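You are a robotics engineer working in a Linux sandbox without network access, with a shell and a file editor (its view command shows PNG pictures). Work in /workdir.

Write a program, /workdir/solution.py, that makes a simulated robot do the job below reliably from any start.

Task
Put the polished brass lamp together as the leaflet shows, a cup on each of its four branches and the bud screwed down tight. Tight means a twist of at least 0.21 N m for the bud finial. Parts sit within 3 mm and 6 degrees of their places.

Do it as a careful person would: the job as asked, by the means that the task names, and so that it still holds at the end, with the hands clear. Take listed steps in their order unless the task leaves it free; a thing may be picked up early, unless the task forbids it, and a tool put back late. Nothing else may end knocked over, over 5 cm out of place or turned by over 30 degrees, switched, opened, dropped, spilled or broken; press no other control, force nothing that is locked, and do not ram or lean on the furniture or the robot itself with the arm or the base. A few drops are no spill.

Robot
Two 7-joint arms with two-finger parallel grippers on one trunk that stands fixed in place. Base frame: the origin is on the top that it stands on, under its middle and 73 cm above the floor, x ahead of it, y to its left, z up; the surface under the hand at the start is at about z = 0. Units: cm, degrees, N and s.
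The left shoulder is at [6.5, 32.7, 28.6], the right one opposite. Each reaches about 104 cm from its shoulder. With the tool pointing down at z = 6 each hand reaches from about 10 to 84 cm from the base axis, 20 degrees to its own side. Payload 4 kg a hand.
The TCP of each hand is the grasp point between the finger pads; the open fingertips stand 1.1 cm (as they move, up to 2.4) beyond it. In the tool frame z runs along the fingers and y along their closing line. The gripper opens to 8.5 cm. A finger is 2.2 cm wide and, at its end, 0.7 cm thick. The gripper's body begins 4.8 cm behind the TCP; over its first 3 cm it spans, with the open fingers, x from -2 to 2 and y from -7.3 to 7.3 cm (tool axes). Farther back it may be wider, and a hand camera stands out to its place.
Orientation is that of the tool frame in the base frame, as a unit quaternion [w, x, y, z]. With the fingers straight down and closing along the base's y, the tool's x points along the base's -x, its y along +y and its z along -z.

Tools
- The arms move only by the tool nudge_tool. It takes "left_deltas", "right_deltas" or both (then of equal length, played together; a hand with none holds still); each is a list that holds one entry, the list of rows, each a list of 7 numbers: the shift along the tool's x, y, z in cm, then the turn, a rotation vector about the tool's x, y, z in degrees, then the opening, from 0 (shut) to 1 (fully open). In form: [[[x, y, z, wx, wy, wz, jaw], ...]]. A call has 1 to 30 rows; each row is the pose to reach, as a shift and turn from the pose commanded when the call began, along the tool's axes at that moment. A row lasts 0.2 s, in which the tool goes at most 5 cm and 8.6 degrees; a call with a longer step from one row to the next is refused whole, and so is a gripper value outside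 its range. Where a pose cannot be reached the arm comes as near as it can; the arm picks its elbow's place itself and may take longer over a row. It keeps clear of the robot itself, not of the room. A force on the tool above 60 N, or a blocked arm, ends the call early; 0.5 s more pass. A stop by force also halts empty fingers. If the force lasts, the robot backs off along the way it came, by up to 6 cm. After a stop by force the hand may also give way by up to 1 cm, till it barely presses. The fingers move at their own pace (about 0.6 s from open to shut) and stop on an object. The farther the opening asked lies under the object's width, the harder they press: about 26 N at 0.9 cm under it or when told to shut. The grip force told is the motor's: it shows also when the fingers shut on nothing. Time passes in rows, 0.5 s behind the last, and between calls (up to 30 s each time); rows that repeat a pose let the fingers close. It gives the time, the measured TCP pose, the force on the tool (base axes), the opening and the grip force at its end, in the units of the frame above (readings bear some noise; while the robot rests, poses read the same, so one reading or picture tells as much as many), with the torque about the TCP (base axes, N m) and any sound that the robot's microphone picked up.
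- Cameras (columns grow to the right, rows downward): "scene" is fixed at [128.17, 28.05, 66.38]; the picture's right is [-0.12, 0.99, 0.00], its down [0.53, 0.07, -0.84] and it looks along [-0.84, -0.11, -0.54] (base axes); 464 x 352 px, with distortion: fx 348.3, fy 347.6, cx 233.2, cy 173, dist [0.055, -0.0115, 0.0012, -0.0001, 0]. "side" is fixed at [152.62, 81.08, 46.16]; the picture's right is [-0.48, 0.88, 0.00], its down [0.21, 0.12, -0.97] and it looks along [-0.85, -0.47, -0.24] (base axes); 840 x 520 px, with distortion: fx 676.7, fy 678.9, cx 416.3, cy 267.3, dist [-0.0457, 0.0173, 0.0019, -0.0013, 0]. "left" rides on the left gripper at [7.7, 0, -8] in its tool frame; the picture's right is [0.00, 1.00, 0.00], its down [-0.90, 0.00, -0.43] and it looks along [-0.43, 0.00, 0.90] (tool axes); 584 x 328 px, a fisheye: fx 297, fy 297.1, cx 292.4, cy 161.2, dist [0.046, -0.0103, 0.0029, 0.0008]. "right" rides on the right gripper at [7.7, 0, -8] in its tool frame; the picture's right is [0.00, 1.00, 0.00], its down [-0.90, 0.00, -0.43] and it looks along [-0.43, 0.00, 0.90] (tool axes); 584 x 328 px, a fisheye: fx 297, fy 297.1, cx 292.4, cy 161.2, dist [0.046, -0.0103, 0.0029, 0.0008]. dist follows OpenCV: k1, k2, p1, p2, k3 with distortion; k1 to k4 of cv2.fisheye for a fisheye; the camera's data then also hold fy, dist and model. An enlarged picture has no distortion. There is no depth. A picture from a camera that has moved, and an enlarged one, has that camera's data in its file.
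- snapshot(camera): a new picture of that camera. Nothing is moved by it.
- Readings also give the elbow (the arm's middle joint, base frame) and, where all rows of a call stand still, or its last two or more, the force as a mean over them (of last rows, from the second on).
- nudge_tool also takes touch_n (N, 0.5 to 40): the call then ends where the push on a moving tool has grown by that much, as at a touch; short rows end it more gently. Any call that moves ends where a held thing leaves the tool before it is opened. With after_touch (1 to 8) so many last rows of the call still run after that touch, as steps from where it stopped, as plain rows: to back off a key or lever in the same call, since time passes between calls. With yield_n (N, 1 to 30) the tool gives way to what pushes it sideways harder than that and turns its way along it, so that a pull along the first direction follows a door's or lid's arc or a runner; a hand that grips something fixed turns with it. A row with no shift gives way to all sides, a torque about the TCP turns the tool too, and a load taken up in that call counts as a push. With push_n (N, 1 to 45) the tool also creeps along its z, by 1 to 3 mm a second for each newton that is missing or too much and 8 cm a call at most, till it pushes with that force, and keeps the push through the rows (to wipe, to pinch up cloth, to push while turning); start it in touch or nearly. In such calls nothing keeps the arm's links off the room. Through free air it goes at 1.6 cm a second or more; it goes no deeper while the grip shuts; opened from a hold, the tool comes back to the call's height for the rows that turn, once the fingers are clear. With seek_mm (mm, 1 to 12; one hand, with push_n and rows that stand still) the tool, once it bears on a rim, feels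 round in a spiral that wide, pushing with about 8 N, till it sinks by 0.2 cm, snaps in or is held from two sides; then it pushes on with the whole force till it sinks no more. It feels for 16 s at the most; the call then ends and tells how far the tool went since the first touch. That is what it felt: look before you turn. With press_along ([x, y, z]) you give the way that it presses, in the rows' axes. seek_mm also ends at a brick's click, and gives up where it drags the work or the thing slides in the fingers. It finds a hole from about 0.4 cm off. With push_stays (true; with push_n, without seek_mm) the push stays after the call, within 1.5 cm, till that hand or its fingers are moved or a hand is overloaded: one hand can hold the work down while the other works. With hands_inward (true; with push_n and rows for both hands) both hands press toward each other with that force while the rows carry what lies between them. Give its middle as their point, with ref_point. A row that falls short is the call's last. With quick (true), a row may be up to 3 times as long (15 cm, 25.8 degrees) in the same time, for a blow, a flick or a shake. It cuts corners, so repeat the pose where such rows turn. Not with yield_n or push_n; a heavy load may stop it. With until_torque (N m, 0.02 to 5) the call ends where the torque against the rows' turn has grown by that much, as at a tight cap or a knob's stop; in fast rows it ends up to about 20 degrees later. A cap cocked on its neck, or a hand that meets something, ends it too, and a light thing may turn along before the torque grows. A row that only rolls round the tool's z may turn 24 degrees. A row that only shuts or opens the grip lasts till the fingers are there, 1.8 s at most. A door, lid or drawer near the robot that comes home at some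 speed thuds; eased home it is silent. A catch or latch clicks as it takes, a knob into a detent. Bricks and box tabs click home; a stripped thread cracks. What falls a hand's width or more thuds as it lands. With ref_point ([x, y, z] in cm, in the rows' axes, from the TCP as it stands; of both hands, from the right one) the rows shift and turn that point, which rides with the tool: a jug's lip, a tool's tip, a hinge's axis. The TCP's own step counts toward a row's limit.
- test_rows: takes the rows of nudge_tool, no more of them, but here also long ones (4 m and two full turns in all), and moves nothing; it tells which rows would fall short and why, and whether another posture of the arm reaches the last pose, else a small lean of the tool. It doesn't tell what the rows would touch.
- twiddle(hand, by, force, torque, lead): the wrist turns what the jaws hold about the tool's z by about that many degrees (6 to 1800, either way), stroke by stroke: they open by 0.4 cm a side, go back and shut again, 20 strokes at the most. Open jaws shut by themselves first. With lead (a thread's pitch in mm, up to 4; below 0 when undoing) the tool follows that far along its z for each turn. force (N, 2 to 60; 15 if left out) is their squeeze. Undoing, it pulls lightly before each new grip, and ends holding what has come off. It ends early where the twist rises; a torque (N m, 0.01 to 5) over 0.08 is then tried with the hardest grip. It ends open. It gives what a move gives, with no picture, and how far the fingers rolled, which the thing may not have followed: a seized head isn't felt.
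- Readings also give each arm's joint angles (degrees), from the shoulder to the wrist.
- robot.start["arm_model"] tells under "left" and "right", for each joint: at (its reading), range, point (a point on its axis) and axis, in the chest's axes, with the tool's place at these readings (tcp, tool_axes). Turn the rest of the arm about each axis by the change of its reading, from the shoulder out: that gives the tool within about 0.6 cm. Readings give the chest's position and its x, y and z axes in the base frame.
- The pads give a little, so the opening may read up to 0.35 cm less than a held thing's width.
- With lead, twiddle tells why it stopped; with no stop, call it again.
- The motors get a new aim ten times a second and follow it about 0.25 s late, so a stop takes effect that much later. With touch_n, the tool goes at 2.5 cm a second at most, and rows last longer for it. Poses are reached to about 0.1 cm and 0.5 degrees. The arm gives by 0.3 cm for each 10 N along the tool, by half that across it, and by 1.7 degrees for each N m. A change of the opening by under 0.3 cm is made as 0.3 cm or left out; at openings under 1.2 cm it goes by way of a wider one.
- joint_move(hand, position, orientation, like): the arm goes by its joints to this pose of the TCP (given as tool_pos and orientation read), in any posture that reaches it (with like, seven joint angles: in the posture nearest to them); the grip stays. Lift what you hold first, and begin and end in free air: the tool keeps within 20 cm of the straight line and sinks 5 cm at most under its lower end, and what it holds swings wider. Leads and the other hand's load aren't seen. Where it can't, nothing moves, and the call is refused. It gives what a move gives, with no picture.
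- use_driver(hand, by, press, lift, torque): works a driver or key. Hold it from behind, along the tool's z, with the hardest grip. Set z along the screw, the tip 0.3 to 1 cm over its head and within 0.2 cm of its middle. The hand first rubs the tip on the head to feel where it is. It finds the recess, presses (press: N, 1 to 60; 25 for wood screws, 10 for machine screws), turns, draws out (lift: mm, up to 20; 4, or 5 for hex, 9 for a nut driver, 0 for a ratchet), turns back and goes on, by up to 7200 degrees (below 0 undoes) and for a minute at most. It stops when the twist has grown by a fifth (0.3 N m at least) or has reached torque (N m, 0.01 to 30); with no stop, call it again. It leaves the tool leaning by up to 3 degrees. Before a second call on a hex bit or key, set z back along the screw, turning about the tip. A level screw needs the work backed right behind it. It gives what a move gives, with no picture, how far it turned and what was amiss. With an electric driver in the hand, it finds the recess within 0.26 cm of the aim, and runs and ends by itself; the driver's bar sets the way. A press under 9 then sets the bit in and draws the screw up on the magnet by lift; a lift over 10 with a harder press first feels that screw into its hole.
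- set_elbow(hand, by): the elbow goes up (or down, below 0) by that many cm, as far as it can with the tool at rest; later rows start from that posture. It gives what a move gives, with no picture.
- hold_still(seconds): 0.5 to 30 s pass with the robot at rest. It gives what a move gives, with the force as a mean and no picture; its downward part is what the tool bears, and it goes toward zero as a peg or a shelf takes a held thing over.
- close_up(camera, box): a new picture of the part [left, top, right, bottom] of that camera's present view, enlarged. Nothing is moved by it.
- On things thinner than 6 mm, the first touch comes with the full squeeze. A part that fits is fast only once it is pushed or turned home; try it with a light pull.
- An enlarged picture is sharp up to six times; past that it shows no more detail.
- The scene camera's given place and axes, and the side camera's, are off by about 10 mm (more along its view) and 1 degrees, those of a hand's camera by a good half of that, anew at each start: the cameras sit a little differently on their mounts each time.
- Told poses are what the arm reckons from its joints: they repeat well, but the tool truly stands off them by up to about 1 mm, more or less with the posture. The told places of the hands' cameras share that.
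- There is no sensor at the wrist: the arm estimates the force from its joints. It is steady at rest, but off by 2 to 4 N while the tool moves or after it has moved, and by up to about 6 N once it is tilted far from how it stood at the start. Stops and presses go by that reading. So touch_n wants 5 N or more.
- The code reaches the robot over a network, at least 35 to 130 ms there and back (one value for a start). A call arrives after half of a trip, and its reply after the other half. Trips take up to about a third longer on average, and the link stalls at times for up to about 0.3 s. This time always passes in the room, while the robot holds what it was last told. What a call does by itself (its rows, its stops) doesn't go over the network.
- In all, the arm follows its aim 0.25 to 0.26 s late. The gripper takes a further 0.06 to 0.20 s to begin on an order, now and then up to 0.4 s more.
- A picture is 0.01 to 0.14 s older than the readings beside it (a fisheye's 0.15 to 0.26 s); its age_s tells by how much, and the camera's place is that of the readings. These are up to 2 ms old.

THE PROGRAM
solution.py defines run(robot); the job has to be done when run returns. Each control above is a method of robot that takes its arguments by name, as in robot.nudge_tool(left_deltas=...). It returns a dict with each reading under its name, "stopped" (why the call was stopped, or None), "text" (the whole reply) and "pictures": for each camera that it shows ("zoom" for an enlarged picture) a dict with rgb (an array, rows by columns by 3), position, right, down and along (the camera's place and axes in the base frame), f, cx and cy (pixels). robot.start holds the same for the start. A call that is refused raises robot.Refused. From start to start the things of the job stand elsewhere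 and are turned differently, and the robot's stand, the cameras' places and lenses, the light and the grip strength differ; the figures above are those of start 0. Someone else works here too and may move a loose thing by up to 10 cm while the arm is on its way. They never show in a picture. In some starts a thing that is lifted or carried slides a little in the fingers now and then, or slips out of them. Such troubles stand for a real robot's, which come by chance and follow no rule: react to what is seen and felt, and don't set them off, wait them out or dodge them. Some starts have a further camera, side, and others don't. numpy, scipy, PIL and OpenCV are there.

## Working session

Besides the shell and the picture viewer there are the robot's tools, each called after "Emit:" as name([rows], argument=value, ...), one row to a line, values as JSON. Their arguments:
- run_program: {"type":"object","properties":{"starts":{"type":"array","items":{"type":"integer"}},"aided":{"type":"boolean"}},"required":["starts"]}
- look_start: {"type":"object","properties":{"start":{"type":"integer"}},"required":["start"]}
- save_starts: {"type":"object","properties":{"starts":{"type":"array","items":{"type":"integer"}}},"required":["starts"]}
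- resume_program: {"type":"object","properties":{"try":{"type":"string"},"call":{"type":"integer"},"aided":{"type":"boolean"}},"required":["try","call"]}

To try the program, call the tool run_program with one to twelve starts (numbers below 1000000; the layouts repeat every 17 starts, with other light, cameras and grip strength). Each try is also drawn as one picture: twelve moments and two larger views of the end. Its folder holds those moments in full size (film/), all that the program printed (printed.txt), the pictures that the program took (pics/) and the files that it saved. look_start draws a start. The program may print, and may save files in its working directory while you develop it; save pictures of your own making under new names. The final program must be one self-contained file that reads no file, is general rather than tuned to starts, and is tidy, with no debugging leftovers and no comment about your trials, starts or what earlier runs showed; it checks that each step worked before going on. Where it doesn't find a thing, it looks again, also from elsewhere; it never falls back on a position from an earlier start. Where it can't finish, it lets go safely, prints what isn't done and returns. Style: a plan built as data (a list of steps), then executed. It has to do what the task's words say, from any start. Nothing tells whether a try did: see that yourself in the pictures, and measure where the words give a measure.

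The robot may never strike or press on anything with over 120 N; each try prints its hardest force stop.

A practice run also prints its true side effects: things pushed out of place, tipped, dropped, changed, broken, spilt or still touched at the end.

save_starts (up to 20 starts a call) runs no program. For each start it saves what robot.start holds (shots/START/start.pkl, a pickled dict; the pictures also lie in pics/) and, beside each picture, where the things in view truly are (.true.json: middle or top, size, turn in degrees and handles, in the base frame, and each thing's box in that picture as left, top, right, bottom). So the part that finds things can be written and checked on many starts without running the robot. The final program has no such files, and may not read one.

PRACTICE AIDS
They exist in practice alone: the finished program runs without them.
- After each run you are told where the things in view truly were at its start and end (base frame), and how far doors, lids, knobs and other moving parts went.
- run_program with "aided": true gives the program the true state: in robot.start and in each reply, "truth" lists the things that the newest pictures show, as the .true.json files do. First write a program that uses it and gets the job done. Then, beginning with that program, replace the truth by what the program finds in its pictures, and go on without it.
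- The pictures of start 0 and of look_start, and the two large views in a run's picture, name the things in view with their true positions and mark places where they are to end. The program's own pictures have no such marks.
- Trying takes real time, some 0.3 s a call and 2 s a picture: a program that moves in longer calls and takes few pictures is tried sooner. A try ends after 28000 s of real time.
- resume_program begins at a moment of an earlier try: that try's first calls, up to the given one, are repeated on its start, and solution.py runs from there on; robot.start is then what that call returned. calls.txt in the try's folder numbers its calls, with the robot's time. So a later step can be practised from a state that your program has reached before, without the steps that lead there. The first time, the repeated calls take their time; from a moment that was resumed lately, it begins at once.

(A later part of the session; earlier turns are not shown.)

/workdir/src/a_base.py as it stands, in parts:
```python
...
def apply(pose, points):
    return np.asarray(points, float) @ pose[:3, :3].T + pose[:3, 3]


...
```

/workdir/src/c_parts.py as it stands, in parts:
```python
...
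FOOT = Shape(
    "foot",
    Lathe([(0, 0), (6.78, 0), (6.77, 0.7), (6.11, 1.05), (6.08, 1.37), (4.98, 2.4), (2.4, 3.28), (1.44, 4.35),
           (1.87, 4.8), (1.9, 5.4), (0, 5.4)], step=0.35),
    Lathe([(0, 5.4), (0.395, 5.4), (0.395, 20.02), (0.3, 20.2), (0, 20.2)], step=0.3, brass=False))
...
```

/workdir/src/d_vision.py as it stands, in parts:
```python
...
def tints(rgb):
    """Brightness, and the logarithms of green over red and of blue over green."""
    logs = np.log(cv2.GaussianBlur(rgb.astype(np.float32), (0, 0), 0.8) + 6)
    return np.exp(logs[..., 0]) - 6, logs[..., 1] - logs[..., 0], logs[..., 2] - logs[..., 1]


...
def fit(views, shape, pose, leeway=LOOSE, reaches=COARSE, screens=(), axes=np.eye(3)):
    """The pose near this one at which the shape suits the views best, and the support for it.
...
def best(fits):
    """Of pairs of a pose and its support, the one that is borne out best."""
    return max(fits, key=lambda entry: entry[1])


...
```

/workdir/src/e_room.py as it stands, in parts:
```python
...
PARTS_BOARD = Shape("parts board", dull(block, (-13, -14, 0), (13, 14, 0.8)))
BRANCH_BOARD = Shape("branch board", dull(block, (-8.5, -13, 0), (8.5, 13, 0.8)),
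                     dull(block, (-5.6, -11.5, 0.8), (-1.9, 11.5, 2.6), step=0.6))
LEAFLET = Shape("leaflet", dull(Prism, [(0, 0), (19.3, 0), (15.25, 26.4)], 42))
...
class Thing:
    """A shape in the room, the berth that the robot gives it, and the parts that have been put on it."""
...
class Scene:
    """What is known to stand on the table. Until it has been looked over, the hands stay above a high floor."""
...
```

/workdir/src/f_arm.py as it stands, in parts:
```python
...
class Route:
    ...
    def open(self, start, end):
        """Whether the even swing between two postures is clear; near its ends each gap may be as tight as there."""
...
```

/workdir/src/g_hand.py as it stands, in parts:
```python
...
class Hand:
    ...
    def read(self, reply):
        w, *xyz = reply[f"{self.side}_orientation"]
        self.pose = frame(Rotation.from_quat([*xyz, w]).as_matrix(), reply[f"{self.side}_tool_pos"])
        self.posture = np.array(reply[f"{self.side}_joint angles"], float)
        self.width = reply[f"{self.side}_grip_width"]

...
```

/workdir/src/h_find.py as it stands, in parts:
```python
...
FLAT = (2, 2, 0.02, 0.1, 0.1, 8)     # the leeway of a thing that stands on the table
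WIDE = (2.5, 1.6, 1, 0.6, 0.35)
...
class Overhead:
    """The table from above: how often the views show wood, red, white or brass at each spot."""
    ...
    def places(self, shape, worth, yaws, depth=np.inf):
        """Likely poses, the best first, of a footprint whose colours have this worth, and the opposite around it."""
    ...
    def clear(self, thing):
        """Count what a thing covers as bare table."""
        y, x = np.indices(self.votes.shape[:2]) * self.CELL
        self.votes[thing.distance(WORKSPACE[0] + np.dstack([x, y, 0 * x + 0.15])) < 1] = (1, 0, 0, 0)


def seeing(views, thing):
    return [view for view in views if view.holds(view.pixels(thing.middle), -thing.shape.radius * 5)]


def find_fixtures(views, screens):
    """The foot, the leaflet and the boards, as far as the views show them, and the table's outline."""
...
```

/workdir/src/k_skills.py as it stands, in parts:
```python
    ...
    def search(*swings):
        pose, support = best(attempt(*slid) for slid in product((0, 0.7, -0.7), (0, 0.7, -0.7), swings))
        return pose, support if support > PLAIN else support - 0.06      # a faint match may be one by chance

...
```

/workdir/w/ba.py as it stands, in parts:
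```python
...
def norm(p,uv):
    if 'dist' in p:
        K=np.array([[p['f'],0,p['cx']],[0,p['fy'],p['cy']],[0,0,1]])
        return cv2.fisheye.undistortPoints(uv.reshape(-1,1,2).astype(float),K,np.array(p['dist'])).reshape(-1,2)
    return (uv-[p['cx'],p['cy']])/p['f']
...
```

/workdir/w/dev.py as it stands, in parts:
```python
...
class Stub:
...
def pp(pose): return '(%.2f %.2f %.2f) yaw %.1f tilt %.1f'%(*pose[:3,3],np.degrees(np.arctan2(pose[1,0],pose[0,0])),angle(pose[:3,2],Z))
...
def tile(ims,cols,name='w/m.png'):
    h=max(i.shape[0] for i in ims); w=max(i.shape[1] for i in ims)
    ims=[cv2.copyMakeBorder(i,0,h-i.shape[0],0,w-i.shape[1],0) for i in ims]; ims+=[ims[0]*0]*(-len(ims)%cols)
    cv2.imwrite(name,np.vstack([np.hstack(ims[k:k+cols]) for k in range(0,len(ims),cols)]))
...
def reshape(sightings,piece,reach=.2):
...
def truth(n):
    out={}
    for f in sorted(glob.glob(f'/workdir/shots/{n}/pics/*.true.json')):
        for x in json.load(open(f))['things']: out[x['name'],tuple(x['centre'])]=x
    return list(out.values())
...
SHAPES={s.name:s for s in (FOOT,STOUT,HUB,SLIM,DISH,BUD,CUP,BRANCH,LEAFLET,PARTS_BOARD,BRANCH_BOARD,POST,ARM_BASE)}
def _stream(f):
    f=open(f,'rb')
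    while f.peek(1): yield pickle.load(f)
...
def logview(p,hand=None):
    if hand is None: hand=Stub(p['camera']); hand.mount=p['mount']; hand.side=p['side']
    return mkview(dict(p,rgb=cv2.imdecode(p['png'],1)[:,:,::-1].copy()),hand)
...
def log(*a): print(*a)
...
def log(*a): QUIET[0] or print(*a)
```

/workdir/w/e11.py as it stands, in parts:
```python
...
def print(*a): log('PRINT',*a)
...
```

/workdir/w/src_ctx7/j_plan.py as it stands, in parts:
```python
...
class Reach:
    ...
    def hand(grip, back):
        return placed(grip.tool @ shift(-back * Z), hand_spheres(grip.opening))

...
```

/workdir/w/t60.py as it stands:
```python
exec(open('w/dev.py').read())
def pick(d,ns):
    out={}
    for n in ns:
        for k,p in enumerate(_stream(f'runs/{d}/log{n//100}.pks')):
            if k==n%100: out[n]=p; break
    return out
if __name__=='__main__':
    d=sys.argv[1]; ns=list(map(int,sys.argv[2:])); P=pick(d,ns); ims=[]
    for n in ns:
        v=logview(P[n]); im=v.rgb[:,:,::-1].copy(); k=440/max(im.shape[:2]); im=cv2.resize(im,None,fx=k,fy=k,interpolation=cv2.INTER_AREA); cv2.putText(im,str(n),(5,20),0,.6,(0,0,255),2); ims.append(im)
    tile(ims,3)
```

View /workdir/runs/026_start102/film.png

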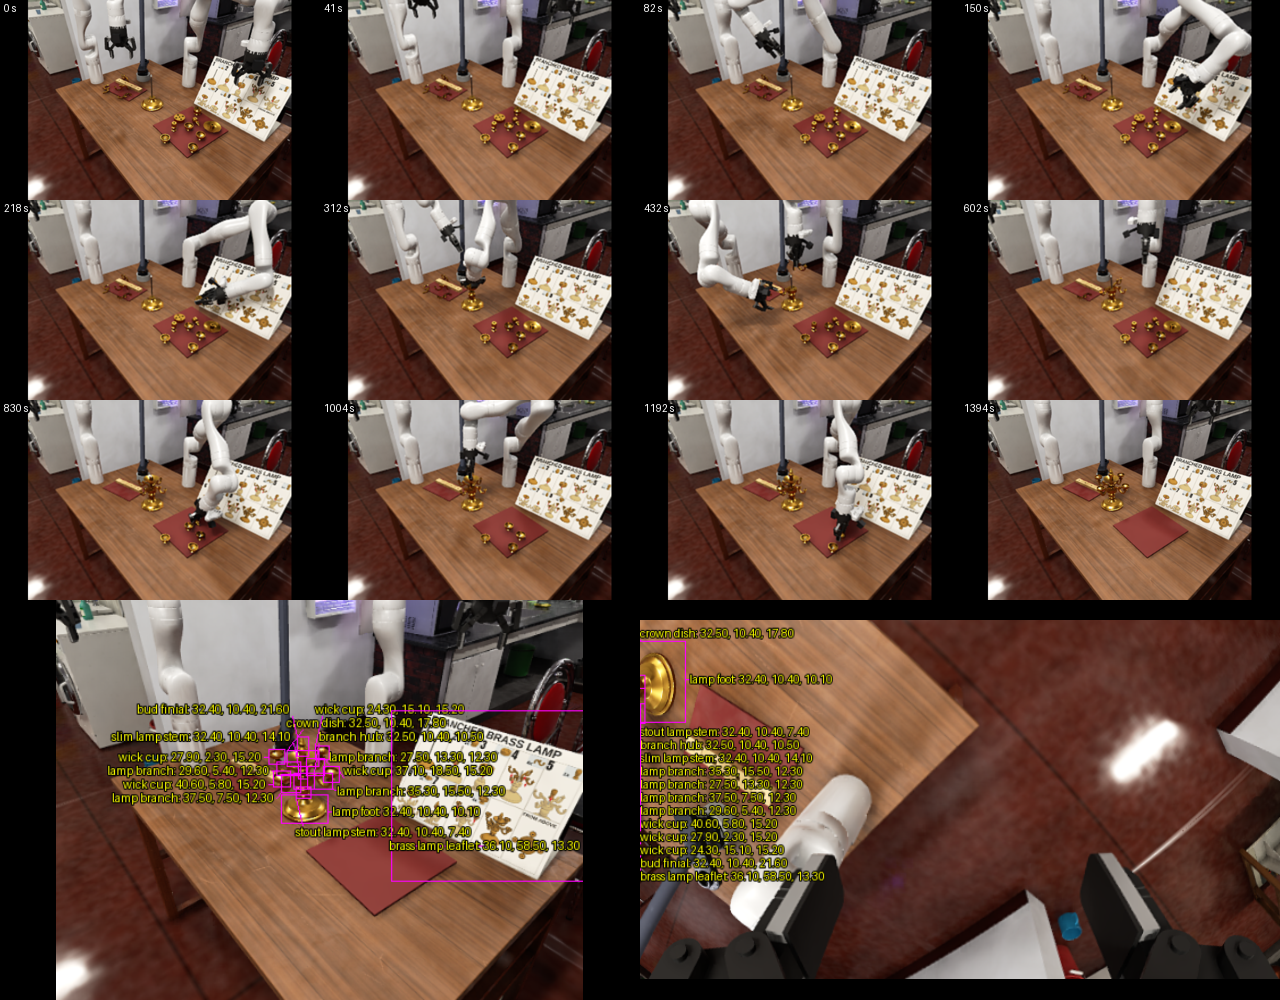

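```bash
cd /workdir && awk '/^STEP cup 3/,/^STEP cup 4/' runs/026_start108/trace.txt | grep -aE 'measure|locate|short|TROUBLE|take|home|push|seated|lamp|crown' | cut -c1-130 | uniq -w 14 -c | head -60; echo; awk '/^STEP branch 1/,/^STEP branch 2/' runs/026_start115/trace.txt | grep -aE 'measure|locate|short|TROUBLE|take|home|push|seated|lamp|crown' | cut -c1-130 | tail -40
```

```text
      1    take left (20.14 -35.03 0.80) z[0.00 -0.00 1.00] x[1.00 -0.00 -0.00] lean 0 w 4.3 cost 1.2 tool [-0.  0. -1.]
      2       locate cup [ 0.41 -0.13  0.02 -0.02  0.31  0.  ] support 0.68 brass 0.88 [ 20.55 -35.15   0.82] v 160
      2       measure 1 cup [ 0.01 -0.   -0.03  0.06 -0.11  0.  ] support 0.63 [ 20.61 -35.15   7.78] v 162
      1       locate foot [ 0.33 -0.08 -0.   -0.01 -0.    0.09] support 0.56 brass 0.94 [20.22  5.03  0.02] v 164
      1       locate branch [-0.05  0.07 -0.02 -0.21  0.25 -0.49] support 0.55 brass 0.88 [19.32  3.39 11.6 ] v 164
      1       measure 1 cup [ 0.02  0.    0.01  0.01 -0.04 -0.  ] support 0.59 [15.86 -2.98 16.76] v 165
      3       locate branch [ 0.03 -0.25 -0.08 -0.31 -0.83  2.36] support 0.34 brass 0.91 [19.09  3.49 11.52] v 168
      1       measure 2 cup [ 0.31 -0.02  0.06  0.49  0.28 -0.  ] support 0.45 [15.89 -2.66 16.7 ] v 168
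      7       short 0.72
      1 TROUBLE the cup did not find its way in
      1       lamp support 0.33 (19.68 5.02 0.03) z[0.00 0.00 1.00] x[1.00 0.03 -0.00]
      1       crown [ 0.24 -0.21  0.    0.64 -0.62 -1.64] support 0.39 v 173
      1       measure 1 cup [-0.33  0.01 -0.07 -0.36 -0.43 -0.  ] support 0.51 [15.81 -2.59 23.75] v 174
      1       locate foot [ 0.54  0.02 -0.   -0.   -0.01  0.29] support 0.55 brass 0.90 [20.22  5.06  0.03] v 175
      1       locate branch [ 0.24 -0.1   0.03 -0.04  0.17 -1.2 ] support 0.55 brass 0.89 [19.2   3.47 11.55] v 175
      1       measure 1 cup [ 0.02 -0.06 -0.02 -0.19  0.25 -0.  ] support 0.54 [15.86 -3.04 16.77] v 176
      3       locate branch [ 0.02 -0.16 -0.04 -0.   -0.6   1.76] support 0.33 brass 0.89 [19.05  3.52 11.51] v 179
      1       measure 2 cup [-0.33  0.19  0.07 -0.75 -0.33  0.  ] support 0.43 [15.81 -2.62 16.7 ] v 179
      7       short 0.76
      1 TROUBLE the cup did not find its way in
      1       lamp support 0.35 (19.66 5.02 0.04) z[0.00 0.00 1.00] x[1.00 0.03 -0.00]
      1       crown [ 0.07 -0.02 -0.05  0.04 -0.62 -0.23] support 0.33 v 184
      1       measure 1 cup [ 0.31 -0.14 -0.06  0.27  0.01  0.  ] support 0.55 [15.22 -3.32 23.74] v 185
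      1       locate foot [ 0.57 -0.   -0.   -0.   -0.02  0.42] support 0.55 brass 0.93 [20.23  5.04  0.04] v 186
      1       locate branch [ 0.04  0.04  0.07  0.07  0.13 -1.8 ] support 0.54 brass 0.90 [19.13  3.49 11.51] v 186
      1       measure 1 cup [ 0.02  0.   -0.02  0.38  0.14  0.  ] support 0.54 [15.78 -3.   16.71] v 187
      3       locate branch [ 0.03 -0.22 -0.07  0.27  0.61 -0.97] support 0.42 brass 0.90 [18.92  3.57 11.45] v 190
      1       measure 2 cup [-0.21  0.16  0.12 -0.27 -0.53  0.  ] support 0.48 [15.88 -2.72 16.59] v 190
      1       short -0.02
      1       locate branch [ 0.06  0.02  0.03  0.01 -0.    0.01] support 0.70 brass 0.87 [18.91  3.51 11.48] v 191
      1       locate cup [ 0.01 -0.04  0.06  0.12  0.02 -0.  ] support 0.45 brass 0.76 [15.4  -2.89 13.81] v 191
      1       home? [0.04 0.03]
      1       locate branch [ 0.04 -0.    0.03  0.01 -0.    0.  ] support 0.65 brass 0.83 [18.89  3.54 11.49] v 192
      1       locate cup [-0.    0.04  0.07 -0.71  0.93  0.  ] support 0.51 brass 0.72 [15.45 -2.93 13.84] v 192
      1       home? [0.04 0.07]
      1    seated [ 0.  0.  0. -0.  0.  0.]

      locate branch [ 0.01  0.04  0.01 -0.05  0.06 -0.04] support 0.60 brass 0.89 [ -1.11 -23.05   0.52] v 49
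      measure 1 branch [-0.05 -0.01 -0.11  0.14  0.42  0.04] support 0.61 [ -1.14 -23.1    7.58] v 50
      measure 1 branch [-0.09  0.02  0.12  0.45  1.61  0.23] support 0.50 [37.54 -1.85 34.99] v 51
      locate branch [ 0.04 -0.06  0.2   0.02  0.82 -0.44] support 0.51 brass 0.90 [37.5  -1.88 35.18] v 52
      locate branch [ 0.   -0.01 -0.01 -0.13  0.06  0.07] support 0.49 brass 0.90 [37.51 -1.87 35.17] v 53
      measure 1 branch [0.05 0.08 0.1  0.86 0.79 0.56] support 0.55 [37.57 -1.71 35.1 ] v 54
      measure 1 branch [-0.04  0.04  0.03  0.02  0.43 -0.09] support 0.50 [38.21  7.13 25.34] v 55
      locate foot [-0.01  0.02  0.    0.01 -0.02  0.19] support 0.57 brass 0.78 [37.29  5.49 -0.03] v 56
      locate hub [-0.02 -0.06 -0.01 -0.08  0.05  0.05] support 0.57 brass 0.90 [37.29  5.46  9.35] v 56
      measure 1 branch [-0.01 -0.04 -0.   -0.56  0.08  0.17] support 0.45 [38.22  7.11 14.99] v 57
      locate hub [ 0.01  0.08  0.04 -0.18  0.04 -0.11] support 0.50 brass 0.90 [37.22  5.51  9.4 ] v 60
      locate hub [-0.01 -0.08 -0.04  0.01  0.03  0.02] support 0.59 brass 0.91 [37.28  5.46  9.36] v 58
      locate hub [-0.09  0.08 -0.04  0.11  0.08  0.01] support 0.57 brass 0.91 [37.1   5.47  9.36] v 60
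      measure 2 branch [-0.02 -0.01  0.01 -0.15 -0.39 -0.72] support 0.45 [38.21  7.06 15.  ] v 60
      short 1.78
      short 1.78
      short 1.65
      short 1.78
      short 1.78
      short 0.93
      short 1.79
TROUBLE the branch did not find its way in
      lamp support 0.50 (37.23 5.45 0.01) z[0.00 0.00 1.00] x[1.00 -0.04 -0.00]
      crown [ 0.04 -0.05 -0.03  0.03  0.01  7.95] support 0.68 v 65
      measure 1 branch [ 0.22  0.04  0.07  0.49 -5.04  0.61] support 0.57 [38.06  7.12 25.55] v 66
      locate foot [ 0.02  0.07  0.    0.03 -0.05  0.15] support 0.56 brass 0.81 [37.26  5.51  0.02] v 67
      locate hub [-0.06 -0.03 -0.02 -0.03  0.   -0.24] support 0.55 brass 0.89 [37.26  5.47  9.39] v 67
      measure 1 branch [-0.04 -0.   -0.04 -0.06 -0.49 -0.22] support 0.52 [38.13  7.09 15.12] v 68
      locate hub [-0.01  0.02  0.02 -0.1  -0.   -0.01] support 0.56 brass 0.90 [37.24  5.48  9.41] v 71
      locate hub [-0.   -0.03 -0.01 -0.02  0.01  0.  ] support 0.58 brass 0.91 [37.26  5.46  9.4 ] v 69
      locate hub [-0.07  0.09 -0.04  0.11  0.06  0.01] support 0.58 brass 0.91 [37.13  5.46  9.37] v 71
      measure 2 branch [-0.03  0.    0.1  -0.42  0.83 -0.44] support 0.44 [38.18  7.08 14.99] v 71
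      short -0.01
      locate hub [-0.06  0.09 -0.02  0.04 -0.01  0.01] support 0.53 brass 0.88 [37.13  5.47  9.39] v 72
      locate branch [ 0.   -0.01 -0.02  0.05  0.21  0.12] support 0.56 brass 0.79 [38.11  7.19 11.57] v 72
      home? [ 0.02 -0.04]
      locate hub [-0.06  0.09 -0.03  0.04 -0.    0.  ] support 0.52 brass 0.88 [37.13  5.46  9.38] v 73
      locate branch [ 0.05 -0.02 -0.09  0.15  0.48  0.57] support 0.53 brass 0.77 [38.16  7.2  11.52] v 73
      home? [ 0.05 -0.09]
   seated [0. 0. 0. 0. 0. 0.]
```

```bash
cd /workdir && python - <<'E'
import re
for l in open('runs/026_start102/trace.txt',errors='ignore'):
    m=re.search(r'F \[(.*?)\]',l)
    if l.startswith('STEP'): print(l.strip(),end='; ')
    if m and 'twid' not in l:
        F=eval(m.group(1))
        if sum(f*f for f in F)>4.7**2 or 'thud' in l or 'sound' in l: print('\n',l[:170].strip())
E
python - <<'E'
exec(open('/workdir/w/dev.py').read())
import re
# where the leaflet is in the logged views, over time
first=None
for f in sorted(glob.glob('runs/026_start102/log*.pks')):
    base=100*int(re.search(r'log(\d+)',f).group(1))
    for k,p in enumerate(_stream(f)):
        L=[b for a,b in p['things'] if a=='leaflet']
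        if L: first=L[0]
        if first is not None and base+k>16: break
    break
print(first.round(2), apply(first,LEAFLET.middle), np.degrees(np.arctan2(first[1,0],first[0,0])))
E
```

```text
STEP foot; STEP stout stem; 
 #67 139s/260 joint l q [33, 55, -1, 58, -32, 95, 76] dq 1  -> [38.42, -9.12, 18.09] F [1.2, 1.7, 4.8] w 8.51

 #82 170s/297 joint l q [33, 47, -26, 81, 47, 94, 155] dq 1  -> [47.48, 13.6, 18.09] F [-4.7, 3.6, -0.2] w 8.51

 #99 206s/339 joint l q [-54, 59, -24, 80, -16, 91, 143] dq 1  -> [42.07, 43.68, 13.66] F [3.0, -1.0, 4.2] w 5.82

 #100 208s/340 joint l q [-53, 66, -24, 79, -14, 86, 145] dq 2  -> [42.12, 43.73, 7.55] F [1.2, -2.6, 3.9] w 5.82 the left forearm leant on something, up to 14 N

 #106 212s/346 nudge l [0.02, -0.01, 1.04, 0.0, -0.0, -0.0, 0.68]  -> [40.93, 39.06, 4.91] F [2.5, -2.3, 4.0] w 5.82

 #107 214s/348 nudge l [-0.0, -0.0, 2.5, 0.0, 0.0, 0.0, 0.68] {'touch_n': 8} -> [40.33, 36.94, 3.62] F [4.4, 0.1, 2.9] w 5.82

 #108 216s/353 nudge l [0.0, 0.0, 0.0, 0.0, 0.0, 0.0, 0.0]  -> [40.33, 36.96, 3.63] F [4.5, 0.6, 3.3] w 4.16

 #115 226s/370 joint r q [7, 34, -2, 104, -58, 66, 72] dq 2  -> [43.87, -2.79, 21.53] F [2.8, -0.3, 6.3] w 8.51

 #129 244s/400 nudge l [-8.07, 0.06, 4.63, -0.0, -0.0, 0.0, 0.0] {'touch_n': 6} -> [32.62, 10.8, 14.43] F [5.3, -2.3, 1.2] w 4.16

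 #132 250s/409 nudge l [0.0, 0.0, 0.0, 0.0, 0.0, 0.0, 0.68]  -> [32.62, 10.7, 8.27] F [2.4, -1.9, 4.5] w 5.79

 #133 252s/411 nudge l [0.0, 0.0, -8.0, 0.0, 0.0, 0.0, 0.68]  -> [36.14, 16.81, 12.29] F [1.0, -1.4, 4.8] w 5.79
STEP hub; 
 #136 260s/422 nudge l [0.0, 0.0, 0.0, 0.0, 0.0, 0.0, 0.87]  -> [36.11, 16.76, 12.25] F [1.2, -1.3, 4.7] w 7.39

 #137 262s/423 joint l q [-22, 49, -3, 89, -29, 73, 146] dq 3  -> [48.69, 32.29, 9.7] F [1.9, -1.3, 4.2] w 7.39

 #145 270s/435 nudge l [0.0, 0.0, 0.0, 0.0, 0.0, 0.0, 0.0]  -> [46.89, 27.44, 3.59] F [1.1, -1.0, 4.6] w 5.79

 #153 289s/461 joint r q [6, 26, 1, 118, -52, 70, -154] dq 1  -> [31.88, -7.03, 21.73] F [3.0, -1.4, 4.4] w 8.51

 #168 317s/505 nudge l [0.0, 0.0, 0.0, 0.0, 0.0, 0.0, 0.87]  -> [33.26, 10.64, 12.2] F [-0.6, 1.5, 4.5] w 7.42
STEP branch 1; 
 #182 345s/537 nudge l [0.0, 0.0, 2.5, 0.0, 0.0, 0.0, 0.27] {'touch_n': 8} -> [18.36, -11.44, 4.98] F [-3.2, 2.9, 1.9] w 2.27

 #183 346s/539 nudge l [0.0, 0.0, 0.0, 0.0, 0.0, 0.0, 0.0]  -> [18.35, -11.44, 4.97] F [-3.7, 2.5, 1.5] w 0.8
STEP branch 2; STEP branch 3; 
 #268 515s/845 joint r q [86, 45, -1, 97, 64, 92, 145] dq 1  -> [35.74, 3.23, 25.68] F [-3.4, 1.3, 4.3] w 2.24

 #271 517s/850 nudge r [0.1, -0.07, 4.39, -0.01, -0.1, 0.59, 0.27]  -> [39.52, 1.31, 24.77] F [-4.7, 1.6, 2.6] w 2.24

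 #275 522s/857 nudge r [0.0, 0.0, 2.5, 0.0, 0.0, 0.0, 0.27] {'touch_n': 8} -> [42.54, -0.12, 23.88] F [-3.9, 3.0, 2.7] w 2.24

 #276 523s/859 nudge r [0.0, 0.0, 0.0, 0.0, 0.0, 0.0, 0.0]  -> [42.53, -0.1, 23.86] F [-4.3, 2.7, 2.5] w 0.8

 #294 548s/911 joint l q [-37, 55, -19, 110, -24, 72, 117] dq 1  -> [31.65, 26.0, 10.73] F [3.8, -2.3, 6.0] w 8.48

 #297 550s/914 joint l q [-43, 49, -28, 110, -22, 76, 108] dq 1  -> [31.65, 26.07, 16.71] F [2.5, -1.3, 4.8] w 8.48

 #299 563s/935 joint l q [-24, 38, 2, 117, -31, 74, -134] dq 2  -> [30.63, 27.88, 14.5] F [2.5, -1.3, 3.8] w 8.48

 #306 571s/954 nudge r [0.56, 0.0, 3.15, -0.0, 0.0, -0.0, 0.0] {'touch_n': 6} -> [28.5, 12.69, 14.78] F [-1.0, 0.0, 4.7] w 0.8 stopped in row 20 (right hand): TOUCH;
STEP branch 4; 
 #324 614s/1009 nudge l [0.0, 0.0, 0.0, 0.0, 0.0, 0.0, 0.0]  -> [24.86, -6.38, 3.57] F [-1.8, 2.5, 4.4] w 5.09

 #328 625s/1028 joint l q [10, 31, 2, 100, -65, 96, 37] dq 2  -> [36.0, -0.03, 36.03] F [1.6, -2.3, 5.4] w 5.09

 #343 645s/1061 nudge l [0.0, 0.0, 0.0, 0.0, 0.0, 0.0, 0.8]  -> [36.12, -0.01, 36.04] F [1.3, -0.5, 6.4] w 6.78

 #344 647s/1065 nudge l [-0.0, 0.0, -8.0, 0.0, 0.0, 0.0, 0.8]  -> [39.99, 6.69, 37.89] F [1.7, -3.8, 5.7] w 6.78

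 #352 662s/1095 joint l q [5, 60, -2, 63, -31, 98, 84] dq 2  -> [48.72, 11.56, 13.56] F [2.6, 0.6, 5.9] w 8.48

 #359 668s/1108 joint l q [-16, 35, -10, 85, -28, 94, 107] dq 1  -> [43.35, 23.01, 27.04] F [1.8, 0.0, 4.4] w 8.48

 #360 670s/1111 joint l q [-37, 52, -27, 107, -26, 90, 132] dq 1  -> [29.28, 23.36, 22.48] F [4.7, -0.8, 5.8] w 8.48

 #365 677s/1134 nudge r [-0.51, 0.04, 3.16, 0.0, -0.0, 0.0, 0.0] {'touch_n': 6} -> [30.53, 7.06, 14.82] F [0.0, -1.0, 5.3] w 0.8 stopped in row 22 (right hand): TOUCH;

 #369 680s/1142 nudge r [0.0, 0.0, 0.0, 0.0, 0.0, 0.0, 0.27]  -> [30.53, 7.06, 14.82] F [-0.1, -0.7, 4.9] w 2.24
STEP slim stem; 
 #392 722s/1201 joint r q [16, 38, -2, 78, -42, 77, 63] dq 2  -> [47.71, 1.96, 25.35] F [2.1, 0.6, 4.5] w 8.48
STEP dish; 
 #428 788s/1303 joint r q [14, 47, -2, 75, -47, 84, 65] dq 2  -> [47.71, 2.0, 21.67] F [1.7, -1.1, 5.4] w 8.48

 #435 794s/1315 joint r q [-14, 55, -39, 96, -25, 64, 104] dq 1  -> [37.73, -4.19, 15.55] F [3.1, -0.2, 5.5] w 8.48
STEP bud; 
 #464 843s/1388 joint l q [-28, 48, -29, 111, -44, 80, 148] dq 2  -> [33.01, 11.76, 25.11] F [2.7, -1.3, 4.2] w 2.94

 #470 851s/1402 nudge l [-1.47, -0.05, 0.33, 0.09, -0.49, 0.06, 0.0]  -> [32.92, 11.66, 23.57] F [3.7, -3.5, 4.8] w 2.94

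 #478 857s/1415 nudge l [-1.32, -0.12, 0.21, 0.09, 0.73, -0.13, 0.0]  -> [33.15, 11.71, 22.3] F [1.3, -3.9, 6.1] w 2.94

 #479 860s/1424 nudge l [-1.92, 0.01, 0.35, -0.0, -0.0, 0.0, 0.0] {'touch_n': 6} -> [33.15, 11.75, 21.13] F [1.4, -2.9, 6.0] w 2.94 stopped in row 12 (left hand): TOUCH

 #481 861s/1428 nudge l [0.0, 0.0, 0.0, 0.0, 0.0, 0.0, 0.55]  -> [33.15, 11.75, 21.13] F [1.3, -3.2, 6.1] w 4.67

 #482 863s/1430 nudge l [0.0, -0.0, -8.0, 0.0, 0.0, 0.0, 0.55]  -> [36.89, 18.64, 22.47] F [1.5, -4.5, 5.4] w 4.67
STEP tightening the bud; STEP cup 1; 
 #517 1137s/2066 nudge l [-0.0, 0.0, 2.5, 0.0, 0.0, 0.0, 0.69] {'touch_n': 8} -> [53.37, 31.4, 3.94] F [-0.9, 3.8, 3.0] w 5.92

 #525 1151s/2088 joint r q [15, 6, -5, 127, -46, 48, 143] dq 5  -> [30.08, -6.48, 23.57] F [2.8, -2.8, 4.4] w 8.48

 #532 1158s/2100 joint r q [-17, 37, 0, 118, -71, 68, 108] dq 0  -> [47.23, -16.92, 19.5] F [0.8, 0.1, 6.0] w 8.48

 #533 1159s/2102 joint r q [-7, 42, -1, 119, -83, 62, 113] dq 1  -> [48.32, -9.81, 15.79] F [0.7, -1.2, 5.6] w 8.48
STEP cup 2; 
 #560 1204s/2175 joint r q [14, 48, 0, 98, -64, 94, 130] dq 0  -> [34.58, 3.31, 24.97] F [3.8, -0.5, 5.6] w 8.48

 #567 1210s/2186 joint r q [14, 41, -2, 97, -65, 96, 122] dq 2  -> [34.54, 3.29, 31.06] F [3.4, -1.8, 3.3] w 8.48

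 #568 1212s/2189 joint r q [41, 19, 2, 109, -39, 64, 90] dq 2  -> [22.99, 3.27, 23.36] F [4.3, -2.2, 3.3] w 8.48
STEP cup 3; 
 #601 1265s/2271 joint r q [-22, 18, -4, 92, -32, 96, -27] dq 1  -> [39.88, -26.75, 35.12] F [3.1, -3.1, 4.6] w 8.48

 #604 1274s/2284 joint r q [56, -3, -7, 136, -47, 24, 108] dq 8  -> [13.76, 2.7, 23.53] F [2.2, 0.1, 5.7] w 8.48

 #617 1286s/2305 joint r q [0, -5, 1, 85, -56, 57, 2] dq 0  -> [52.89, -12.51, 64.57] F [1.2, -2.0, 4.1] w 8.48

 #620 1296s/2318 joint r q [6, 32, -3, 139, 99, -77, 68] dq 3  -> [24.77, 0.06, 26.73] F [4.3, -0.9, 6.4] w 8.48

 #621 1297s/2320 joint r q [6, 44, -4, 140, 96, -75, 82] dq 4  -> [24.79, 0.09, 20.73] F [3.6, -0.1, 5.6] w 8.48

 #626 1300s/2326 nudge l [0.05, 0.06, -0.01, 0.0, 0.0, 0.0, 0.0]  -> [24.8, 15.0, 18.72] F [-0.3, 2.9, 4.3] w 4.19

 #635 1320s/2354 joint r q [-48, -4, 1, 83, 0, 102, 50] dq 1  -> [23.99, -53.99, 46.0] F [3.2, -3.8, 3.1] w 8.48
STEP cup 4; 
 #653 1350s/2396 joint r q [7, 45, 0, 92, -46, 78, 81] dq 0  -> [43.02, -5.94, 16.3] F [3.6, -3.4, 6.9] w 8.48

 #660 1357s/2410 joint r q [-8, 42, -3, 119, -45, 92, 146] dq 3  -> [25.52, -12.84, 24.97] F [3.6, -1.1, 4.6] w 8.48
STEP last look; [[ -0.81  -0.59   0.    -1.26]
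 [  0.59  -0.81  -0.   -49.03]
 [  0.    -0.     1.    -0.  ]
 [  0.     0.     0.     1.  ]] [ -9.036 -43.317  13.2  ] 143.7123265895206
```

```bash
cd /workdir && grep -a -H -E 'leant|thud|crack' runs/02[456]_start*/trace.txt | sed -E 's/runs\///; s/\/trace.txt: *//; s/ q \[.*dq [0-9]+//; s/F \[[^]]*\]//' | cut -c1-170; cat > w/t63.py <<'E'
exec(open('/workdir/w/dev.py').read())
for d in sorted(glob.glob('runs/02[456]_start*')) if len(sys.argv)<2 else sorted(glob.glob(f'runs/{sys.argv[1]}_start*')):
    if not os.path.exists(d+'/ckpt.pkl'): continue
    try: C=pickle.load(open(d+'/ckpt.pkl','rb'))
    except Exception: continue
    n=int(d.split('start')[1]); st=C[min(C)]; T={x['name']:x for k in (n%17,n%17+17) for x in truth(k)}
    out=[]
    for (name,pose,*_),true in zip(st['things'][:3],('brass lamp leaflet','lamp parts board','branch board')):
        m=apply(pose,SHAPES[name].middle); out.append('%s %s'%(name,'%.1f'%np.linalg.norm(m[:2]-T[true]['centre'][:2]) if true in T else '?'))
    print(d[5:],n%17,*out,sep=' | ')
E
python w/t63.py
```

```text
024_start15#287 624s/2073 nudge r [0.04, -0.46, -6.99, 0.0, 0.0, 0.0, 0.0]  -> [40.24, -1.95, 9.62]  w 0.0 heard: thud | stopped in row 7 (right hand): the held thing lef
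025_start13#670 1223s/1870 joint r  -> [39.97, 23.39, 26.71]  w 0.0 heard: thud | stopped (right hand): the held thing left the tool; the commanded pose is now the measur
026_start102#100 208s/340 joint l  -> [42.12, 43.73, 7.55]  w 5.82 the left forearm leant on something, up to 14 N
026_start109#414 709s/1132 joint l  -> [20.71, -12.64, 24.58]  w 0.0 heard: thud | stopped (left hand): the held thing left the tool; the commanded pose is now the measur
024_start1 | 1 | leaflet 0.2 | parts board 0.0 | branch board ?
024_start10 | 10 | leaflet 0.1 | parts board 0.1 | branch board ?
024_start12 | 12 | leaflet 0.1 | parts board 0.2 | branch board ?
024_start15 | 15 | leaflet 0.2 | parts board 0.1 | branch board ?
024_start16 | 16 | leaflet 0.1 | parts board 0.1 | branch board 0.2
024_start2 | 2 | leaflet 0.1 | parts board 0.1 | branch board ?
024_start24 | 7 | leaflet 0.2 | parts board 0.1 | branch board ?
024_start3 | 3 | leaflet 0.1 | parts board 0.2 | branch board ?
024_start4 | 4 | leaflet 0.2 | parts board 0.2 | branch board ?
024_start5 | 5 | leaflet 0.1 | parts board 0.2 | branch board ?
024_start8 | 8 | leaflet 0.0 | parts board 0.1 | branch board ?
024_start9 | 9 | leaflet 0.3 | parts board 0.0 | branch board ?
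025_start13 | 13 | leaflet 0.2 | parts board 0.2 | branch board ?
025_start14 | 14 | leaflet 0.2 | parts board 0.2 | branch board ?
025_start16 | 16 | leaflet 0.2 | parts board 0.1 | branch board 0.2
025_start2 | 2 | leaflet 0.1 | parts board 0.1 | branch board ?
025_start24 | 7 | leaflet 0.2 | parts board 0.1 | branch board ?
025_start3 | 3 | leaflet 0.1 | parts board 0.2 | branch board ?
025_start4 | 4 | leaflet 0.2 | parts board 0.1 | branch board ?
025_start8 | 8 | leaflet 0.0 | parts board 0.1 | branch board ?
025_start9 | 9 | leaflet 0.2 | parts board 0.0 | branch board ?
026_start102 | 0 | leaflet 110.7 | parts board 0.1 | branch board ?
026_start103 | 1 | leaflet 0.2 | parts board 0.0 | branch board ?
026_start104 | 2 | leaflet 0.0 | parts board 0.1 | branch board ?
026_start107 | 5 | leaflet 0.3 | parts board 0.1 | branch board ?
026_start108 | 6 | leaflet 0.2 | parts board 0.1 | branch board ?
026_start109 | 7 | leaflet 0.2 | parts board 0.1 | branch board ?
026_start112 | 10 | leaflet 0.3 | parts board 0.1 | branch board ?
026_start113 | 11 | leaflet 0.1 | parts board 0.1 | branch board 0.1
026_start115 | 13 | leaflet 0.0 | parts board 1.7 | branch board ?
```

```bash
cd /workdir && cat > w/t64.py <<'E'
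exec(open('/workdir/w/dev.py').read())
from itertools import takewhile
def survey(d):
    P=list(takewhile(lambda p:p['tag']=='foot',_stream(f'runs/{d}/log0.pks'))); hands={}
    V=[]
    for p in P:
        h=hands.setdefault(p['side'],Stub(p['camera'])); h.side=p['side']; V.append(logview(p,h))
    return V,hands
if __name__=='__main__':
    V,hands=survey(sys.argv[1]); W=[v for v in V if v.size[0]==1020][:6]; sc=Scene()
    plan=Overhead(W); found=[]
    vis=lambda: (np.clip(plan.votes[...,[2,0,1]]/2,0,1)*255).astype(np.uint8)[::-1]
    ims=[cv2.resize(vis(),None,fx=1.2,fy=1.2)]
    for shape, worth, yaws, depth in ((FOOT, (-1, -1, 0, 1), [0], np.inf),(LEAFLET, (-1, -1, 1, 0), range(0, 360, 4), 6),(PARTS_BOARD, (-1, 1, 0, 0), range(0, 180, 4), np.inf),(BRANCH_BOARD, (-1, 1, 0, 0), range(0, 360, 4), np.inf)):
        fits=[]
        for pose in plan.places(shape,np.array(worth),yaws,depth)[:8]:
            q,s=fit(seeing(W,Thing(shape,pose)),shape,pose,FLAT,WIDE,sc.stand+found); fits.append((q,s))
            print(shape.name,apply(pose,shape.middle).round(1),pp(pose).split(')')[1],'->',apply(q,shape.middle).round(1),pp(q).split(')')[1],'%.2f'%s,len(seeing(W,Thing(shape,pose))))
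        found.append(Thing(shape,best(fits[:4])[0])); plan.clear(found[-1])
    ims+=[cv2.resize(v.rgb[:,:,::-1],None,fx=.42,fy=.42,interpolation=cv2.INTER_AREA) for v in W]
    tile(ims,3)
E
OMP_NUM_THREADS=1 python w/t64.py 026_start102
```

```text
foot [32.5 11.  10.1]  yaw 0.0 tilt 0.0 -> [32.4 11.2 10.1]  yaw -0.0 tilt 0.0 0.25 6
leaflet [ -8.3 -42.8  13.2]  yaw 144.0 tilt 0.0 -> [ -8.1 -43.1  13.2]  yaw 144.7 tilt 0.0 0.03 3
leaflet [ -8.7 -43.9  13.2]  yaw 148.0 tilt 0.0 -> [-10.  -43.7  13.2]  yaw 147.3 tilt 0.0 0.01 3
leaflet [ -6.9 -40.3  13.2]  yaw 140.0 tilt 0.0 -> [ -8.3 -41.5  13.2]  yaw 139.7 tilt 0.0 0.02 3
leaflet [ -5.7 -45.9  13.2]  yaw -60.0 tilt 0.0 -> [ -7.1 -45.1  13.2]  yaw -60.0 tilt 0.0 0.03 3
leaflet [ -7.4 -39.8  13.2]  yaw 136.0 tilt 0.0 -> [ -8.9 -39.9  13.2]  yaw 134.3 tilt 0.0 0.02 3
leaflet [ -6.3 -45.7  13.2]  yaw -64.0 tilt 0.0 -> [ -6.3 -45.4  13.2]  yaw -64.2 tilt 0.0 0.02 3
leaflet [ -8.  -44.5  13.2]  yaw 152.0 tilt 0.0 -> [ -8.6 -44.7  13.2]  yaw 153.0 tilt 0.0 0.01 3
leaflet [ -5.6 -45.5  13.2]  yaw -56.0 tilt 0.0 -> [ -6.2 -44.2  13.2]  yaw -57.1 tilt 0.0 0.02 3
parts board [52.  33.   0.4]  yaw 40.0 tilt 0.0 -> [52.  33.2  0.4]  yaw 41.1 tilt 0.0 0.34 2
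parts board [52.  33.   0.4]  yaw 44.0 tilt 0.0 -> [52.  33.2  0.4]  yaw 41.1 tilt 0.0 0.34 2
parts board [52.  33.   0.4]  yaw 36.0 tilt 0.0 -> [52.  33.2  0.4]  yaw 41.1 tilt 0.0 0.34 2
parts board [52.  33.   0.4]  yaw 48.0 tilt 0.0 -> [52.  33.2  0.4]  yaw 41.1 tilt 0.0 0.34 2
parts board [52.5 33.5  0.4]  yaw 132.0 tilt 0.0 -> [52.1 34.6  0.4]  yaw 131.0 tilt 0.0 0.25 2
parts board [52.  33.   0.4]  yaw 136.0 tilt 0.0 -> [52.1 34.6  0.4]  yaw 131.0 tilt 0.0 0.24 2
parts board [52.5 33.5  0.4]  yaw 128.0 tilt 0.0 -> [52.1 34.7  0.4]  yaw 131.0 tilt 0.0 0.25 2
parts board [52.  32.5  0.4]  yaw 32.0 tilt 0.0 -> [52.  33.2  0.4]  yaw 41.1 tilt 0.0 0.34 2
branch board [16.  -9.5  1.3]  yaw -36.0 tilt 0.0 -> [15.7 -9.7  1.3]  yaw -34.1 tilt 0.0 0.22 6
branch board [16.  -9.5  1.3]  yaw 144.0 tilt 0.0 -> [16.  -9.3  1.3]  yaw 145.8 tilt 0.0 0.10 6
branch board [ 16.  -10.    1.3]  yaw 148.0 tilt 0.0 -> [16.  -9.3  1.3]  yaw 145.9 tilt 0.0 0.10 6
branch board [ 16.  -10.    1.3]  yaw -32.0 tilt 0.0 -> [15.7 -9.7  1.3]  yaw -34.1 tilt 0.0 0.22 6
branch board [16.  -9.5  1.3]  yaw -40.0 tilt 0.0 -> [15.7 -9.7  1.3]  yaw -34.1 tilt 0.0 0.22 6
branch board [16.  -9.5  1.3]  yaw 140.0 tilt 0.0 -> [16.  -9.2  1.3]  yaw 145.8 tilt 0.0 0.11 6
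branch board [ 16.  -10.    1.3]  yaw 152.0 tilt 0.0 -> [16.1 -9.2  1.3]  yaw 145.9 tilt 0.0 0.12 6
branch board [ 16.  -10.    1.3]  yaw -28.0 tilt 0.0 -> [15.7 -9.7  1.3]  yaw -34.1 tilt 0.0 0.22 6
```

View /workdir/w/m.png

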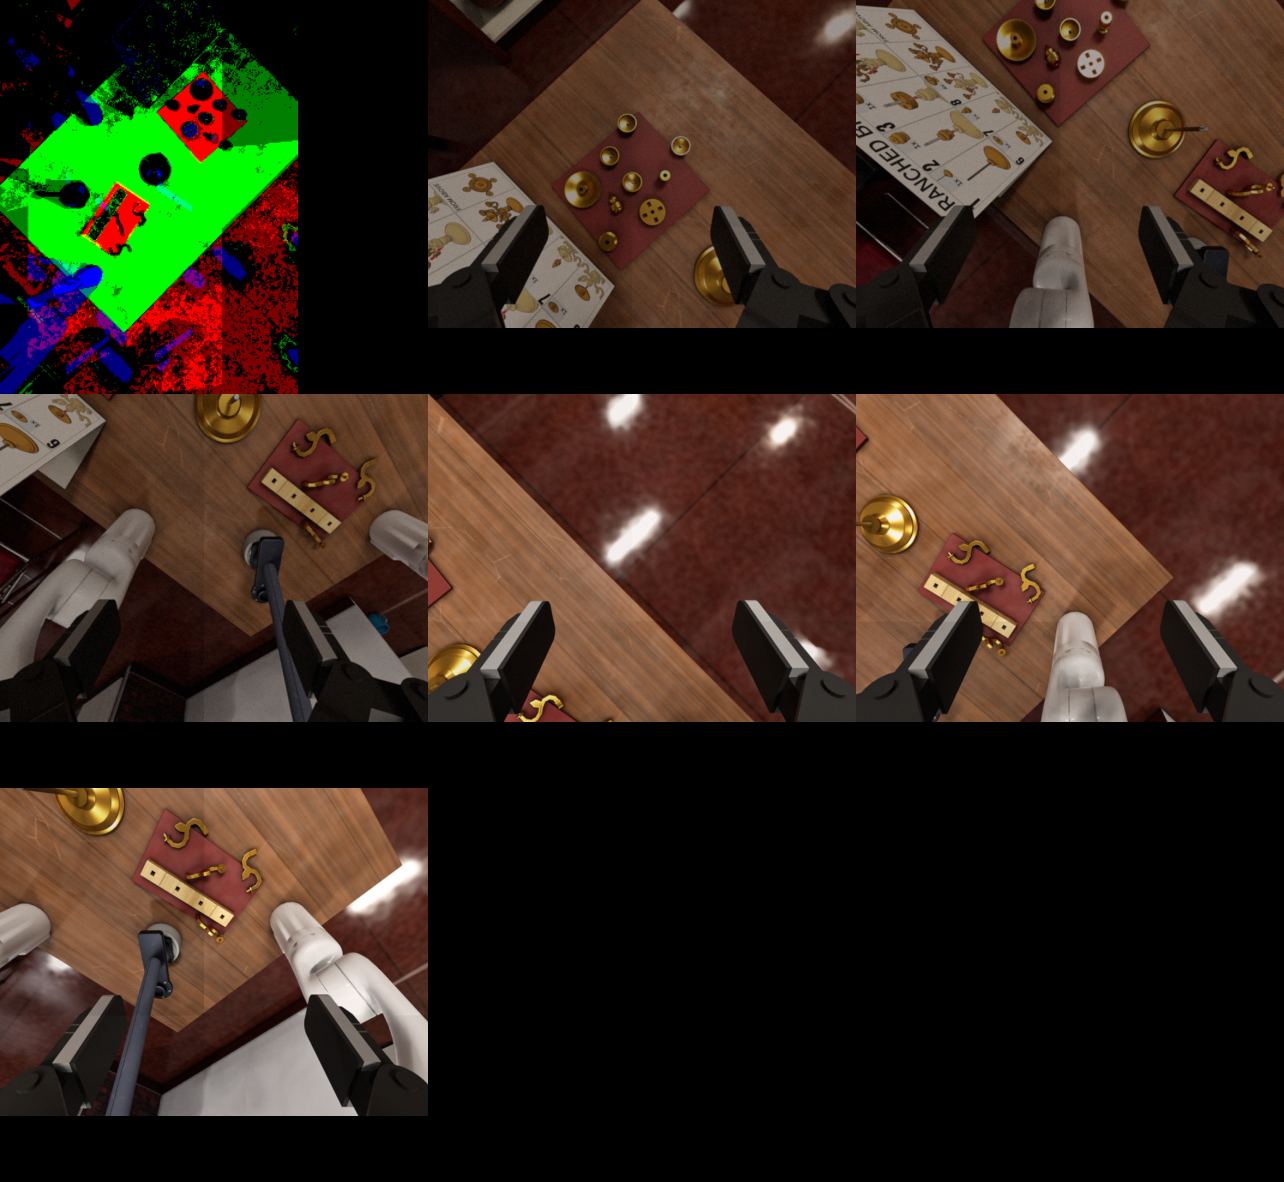

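```bash
cd /workdir && cat > w/t65.py <<'E'
exec(open('/workdir/w/t64.py').read().split("if __name__")[0])
for d in sorted(glob.glob('runs/02[456]_start*')):
    if not os.path.exists(d+'/ckpt.pkl'): continue
    try: C=pickle.load(open(d+'/ckpt.pkl','rb')); V,hands=survey(d[5:])
    except Exception: continue
    W=[v for v in V if v.size[0]==1020][:6]; row=[]
    for s in ('left','right'):
        T=[np.dstack(tints(v.rgb[::3,::3])).reshape(-1,3) for v in W if v.hand.side==s]; T=np.concatenate(T)
        m=(abs(T[:,1]+.33)<.16)&(abs(T[:,2]+.3)<.16)&(T[:,0]>45); med=np.median(T[m],0)
        w=(abs(T[:,1])<.12)&(abs(T[:,2])<.15)&(T[:,0]>med[0]*.8); wm=np.median(T[w],0)
        row.append('%3.0f %.2f %.2f (%2.0f%%) white %3.0f %5.2f %5.2f'%(*med,100*m.mean(),*wm))
    found,_=find_fixtures(W,Scene().stand); sup=[]
    for k,t in enumerate(found): sup.append(fit(seeing(W,t),t.shape,t.pose,FLAT,WIDE[-1:],Scene().stand+found[:k])[1])
    print(d[5:].ljust(13),*row,np.round(sup,2),sep=' | ')
E
OMP_NUM_THREADS=1 python w/t65.py
```

```text
025_start13   | 151 -0.32 -0.31 (39%) white 217 -0.01 -0.04 | 178 -0.32 -0.31 (36%) white 213 -0.00 -0.02 | [0.36 0.44 0.45 0.36]
025_start14   | 152 -0.31 -0.29 (37%) white 217 -0.00 -0.02 | 152 -0.31 -0.30 (36%) white 190 -0.00 -0.01 | [0.2  0.31 0.33 0.29]
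025_start16   | 152 -0.35 -0.32 (39%) white 176 -0.04 -0.04 | 147 -0.31 -0.30 (36%) white 192  0.00 -0.03 | [0.27 0.39 0.32 0.17]
025_start2    | 142 -0.33 -0.28 (38%) white 206 -0.02 -0.02 | 145 -0.35 -0.29 (36%) white 178 -0.03 -0.00 | [0.23 0.26 0.29 0.21]
025_start24   | 160 -0.37 -0.28 (39%) white 192 -0.07 -0.02 | 166 -0.34 -0.30 (31%) white 209 -0.04 -0.05 | [0.32 0.46 0.25 0.28]
025_start3    | 154 -0.30 -0.27 (36%) white 221 -0.00 -0.02 | 150 -0.31 -0.26 (35%) white 181  0.00  0.02 | [0.22 0.32 0.28 0.2 ]
025_start4    | 159 -0.30 -0.29 (34%) white 187 -0.00 -0.02 | 176 -0.32 -0.29 (38%) white 225 -0.03 -0.03 | [0.33 0.37 0.34 0.17]
025_start8    | 158 -0.31 -0.28 (34%) white 174 -0.00 -0.01 | 154 -0.35 -0.31 (40%) white 196 -0.04 -0.05 | [0.3  0.41 0.42 0.18]
025_start9    | 152 -0.34 -0.30 (40%) white 183 -0.05 -0.04 | 151 -0.34 -0.30 (29%) white 196 -0.05 -0.04 | [0.25 0.35 0.15 0.29]
026_start102  |  93 -0.40 -0.37 (35%) white 132 -0.08 -0.07 | 141 -0.37 -0.34 (36%) white 174 -0.05 -0.03 | [0.26 0.03 0.34 0.22]
026_start103  |  50 -0.38 -0.33 ( 0%) white 109  0.08 -0.05 | 169 -0.29 -0.27 (30%) white 212 -0.00 -0.01 | [0.32 0.48 0.38 0.23]
026_start104  | 144 -0.37 -0.33 (38%) white 214 -0.06 -0.05 | 146 -0.33 -0.31 (36%) white 180 -0.01 -0.02 | [0.41 0.43 0.46 0.3 ]
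026_start107  | 144 -0.28 -0.26 (38%) white 169  0.01 -0.00 | 157 -0.28 -0.27 (34%) white 201  0.00 -0.03 | [0.3  0.39 0.2  0.22]
026_start108  | 175 -0.33 -0.31 (38%) white 209 -0.03 -0.04 | 165 -0.34 -0.32 (31%) white 215 -0.03 -0.05 | [0.28 0.4  0.23 0.23]
026_start109  | 166 -0.31 -0.30 (40%) white 190 -0.01 -0.04 | 198 -0.32 -0.31 (31%) white 244 -0.01 -0.02 | [0.31 0.41 0.16 0.35]
026_start112  | 173 -0.34 -0.31 (34%) white 198 -0.03 -0.03 | 149 -0.32 -0.31 (38%) white 202 -0.01 -0.05 | [0.31 0.45 0.33 0.23]
026_start113  | 150 -0.31 -0.30 (39%) white 184 -0.02 -0.03 | 150 -0.33 -0.31 (33%) white 195 -0.02 -0.05 | [0.25 0.44 0.21 0.37]
026_start115  | 148 -0.32 -0.30 (38%) white 222 -0.01 -0.05 | 168 -0.34 -0.30 (34%) white 208 -0.02 -0.02 | [0.25 0.37 0.45 0.13]
```

```bash
cd /workdir && python w/t60.py 026_start103 0 1 4 10 11 30 31 60 61; ls runs/026_start103/pics | head -8
```

```text
000_left.json
000_left.png
000_right.json
000_right.png
000_scene.json
000_scene.png
000_side.json
000_side.png
```

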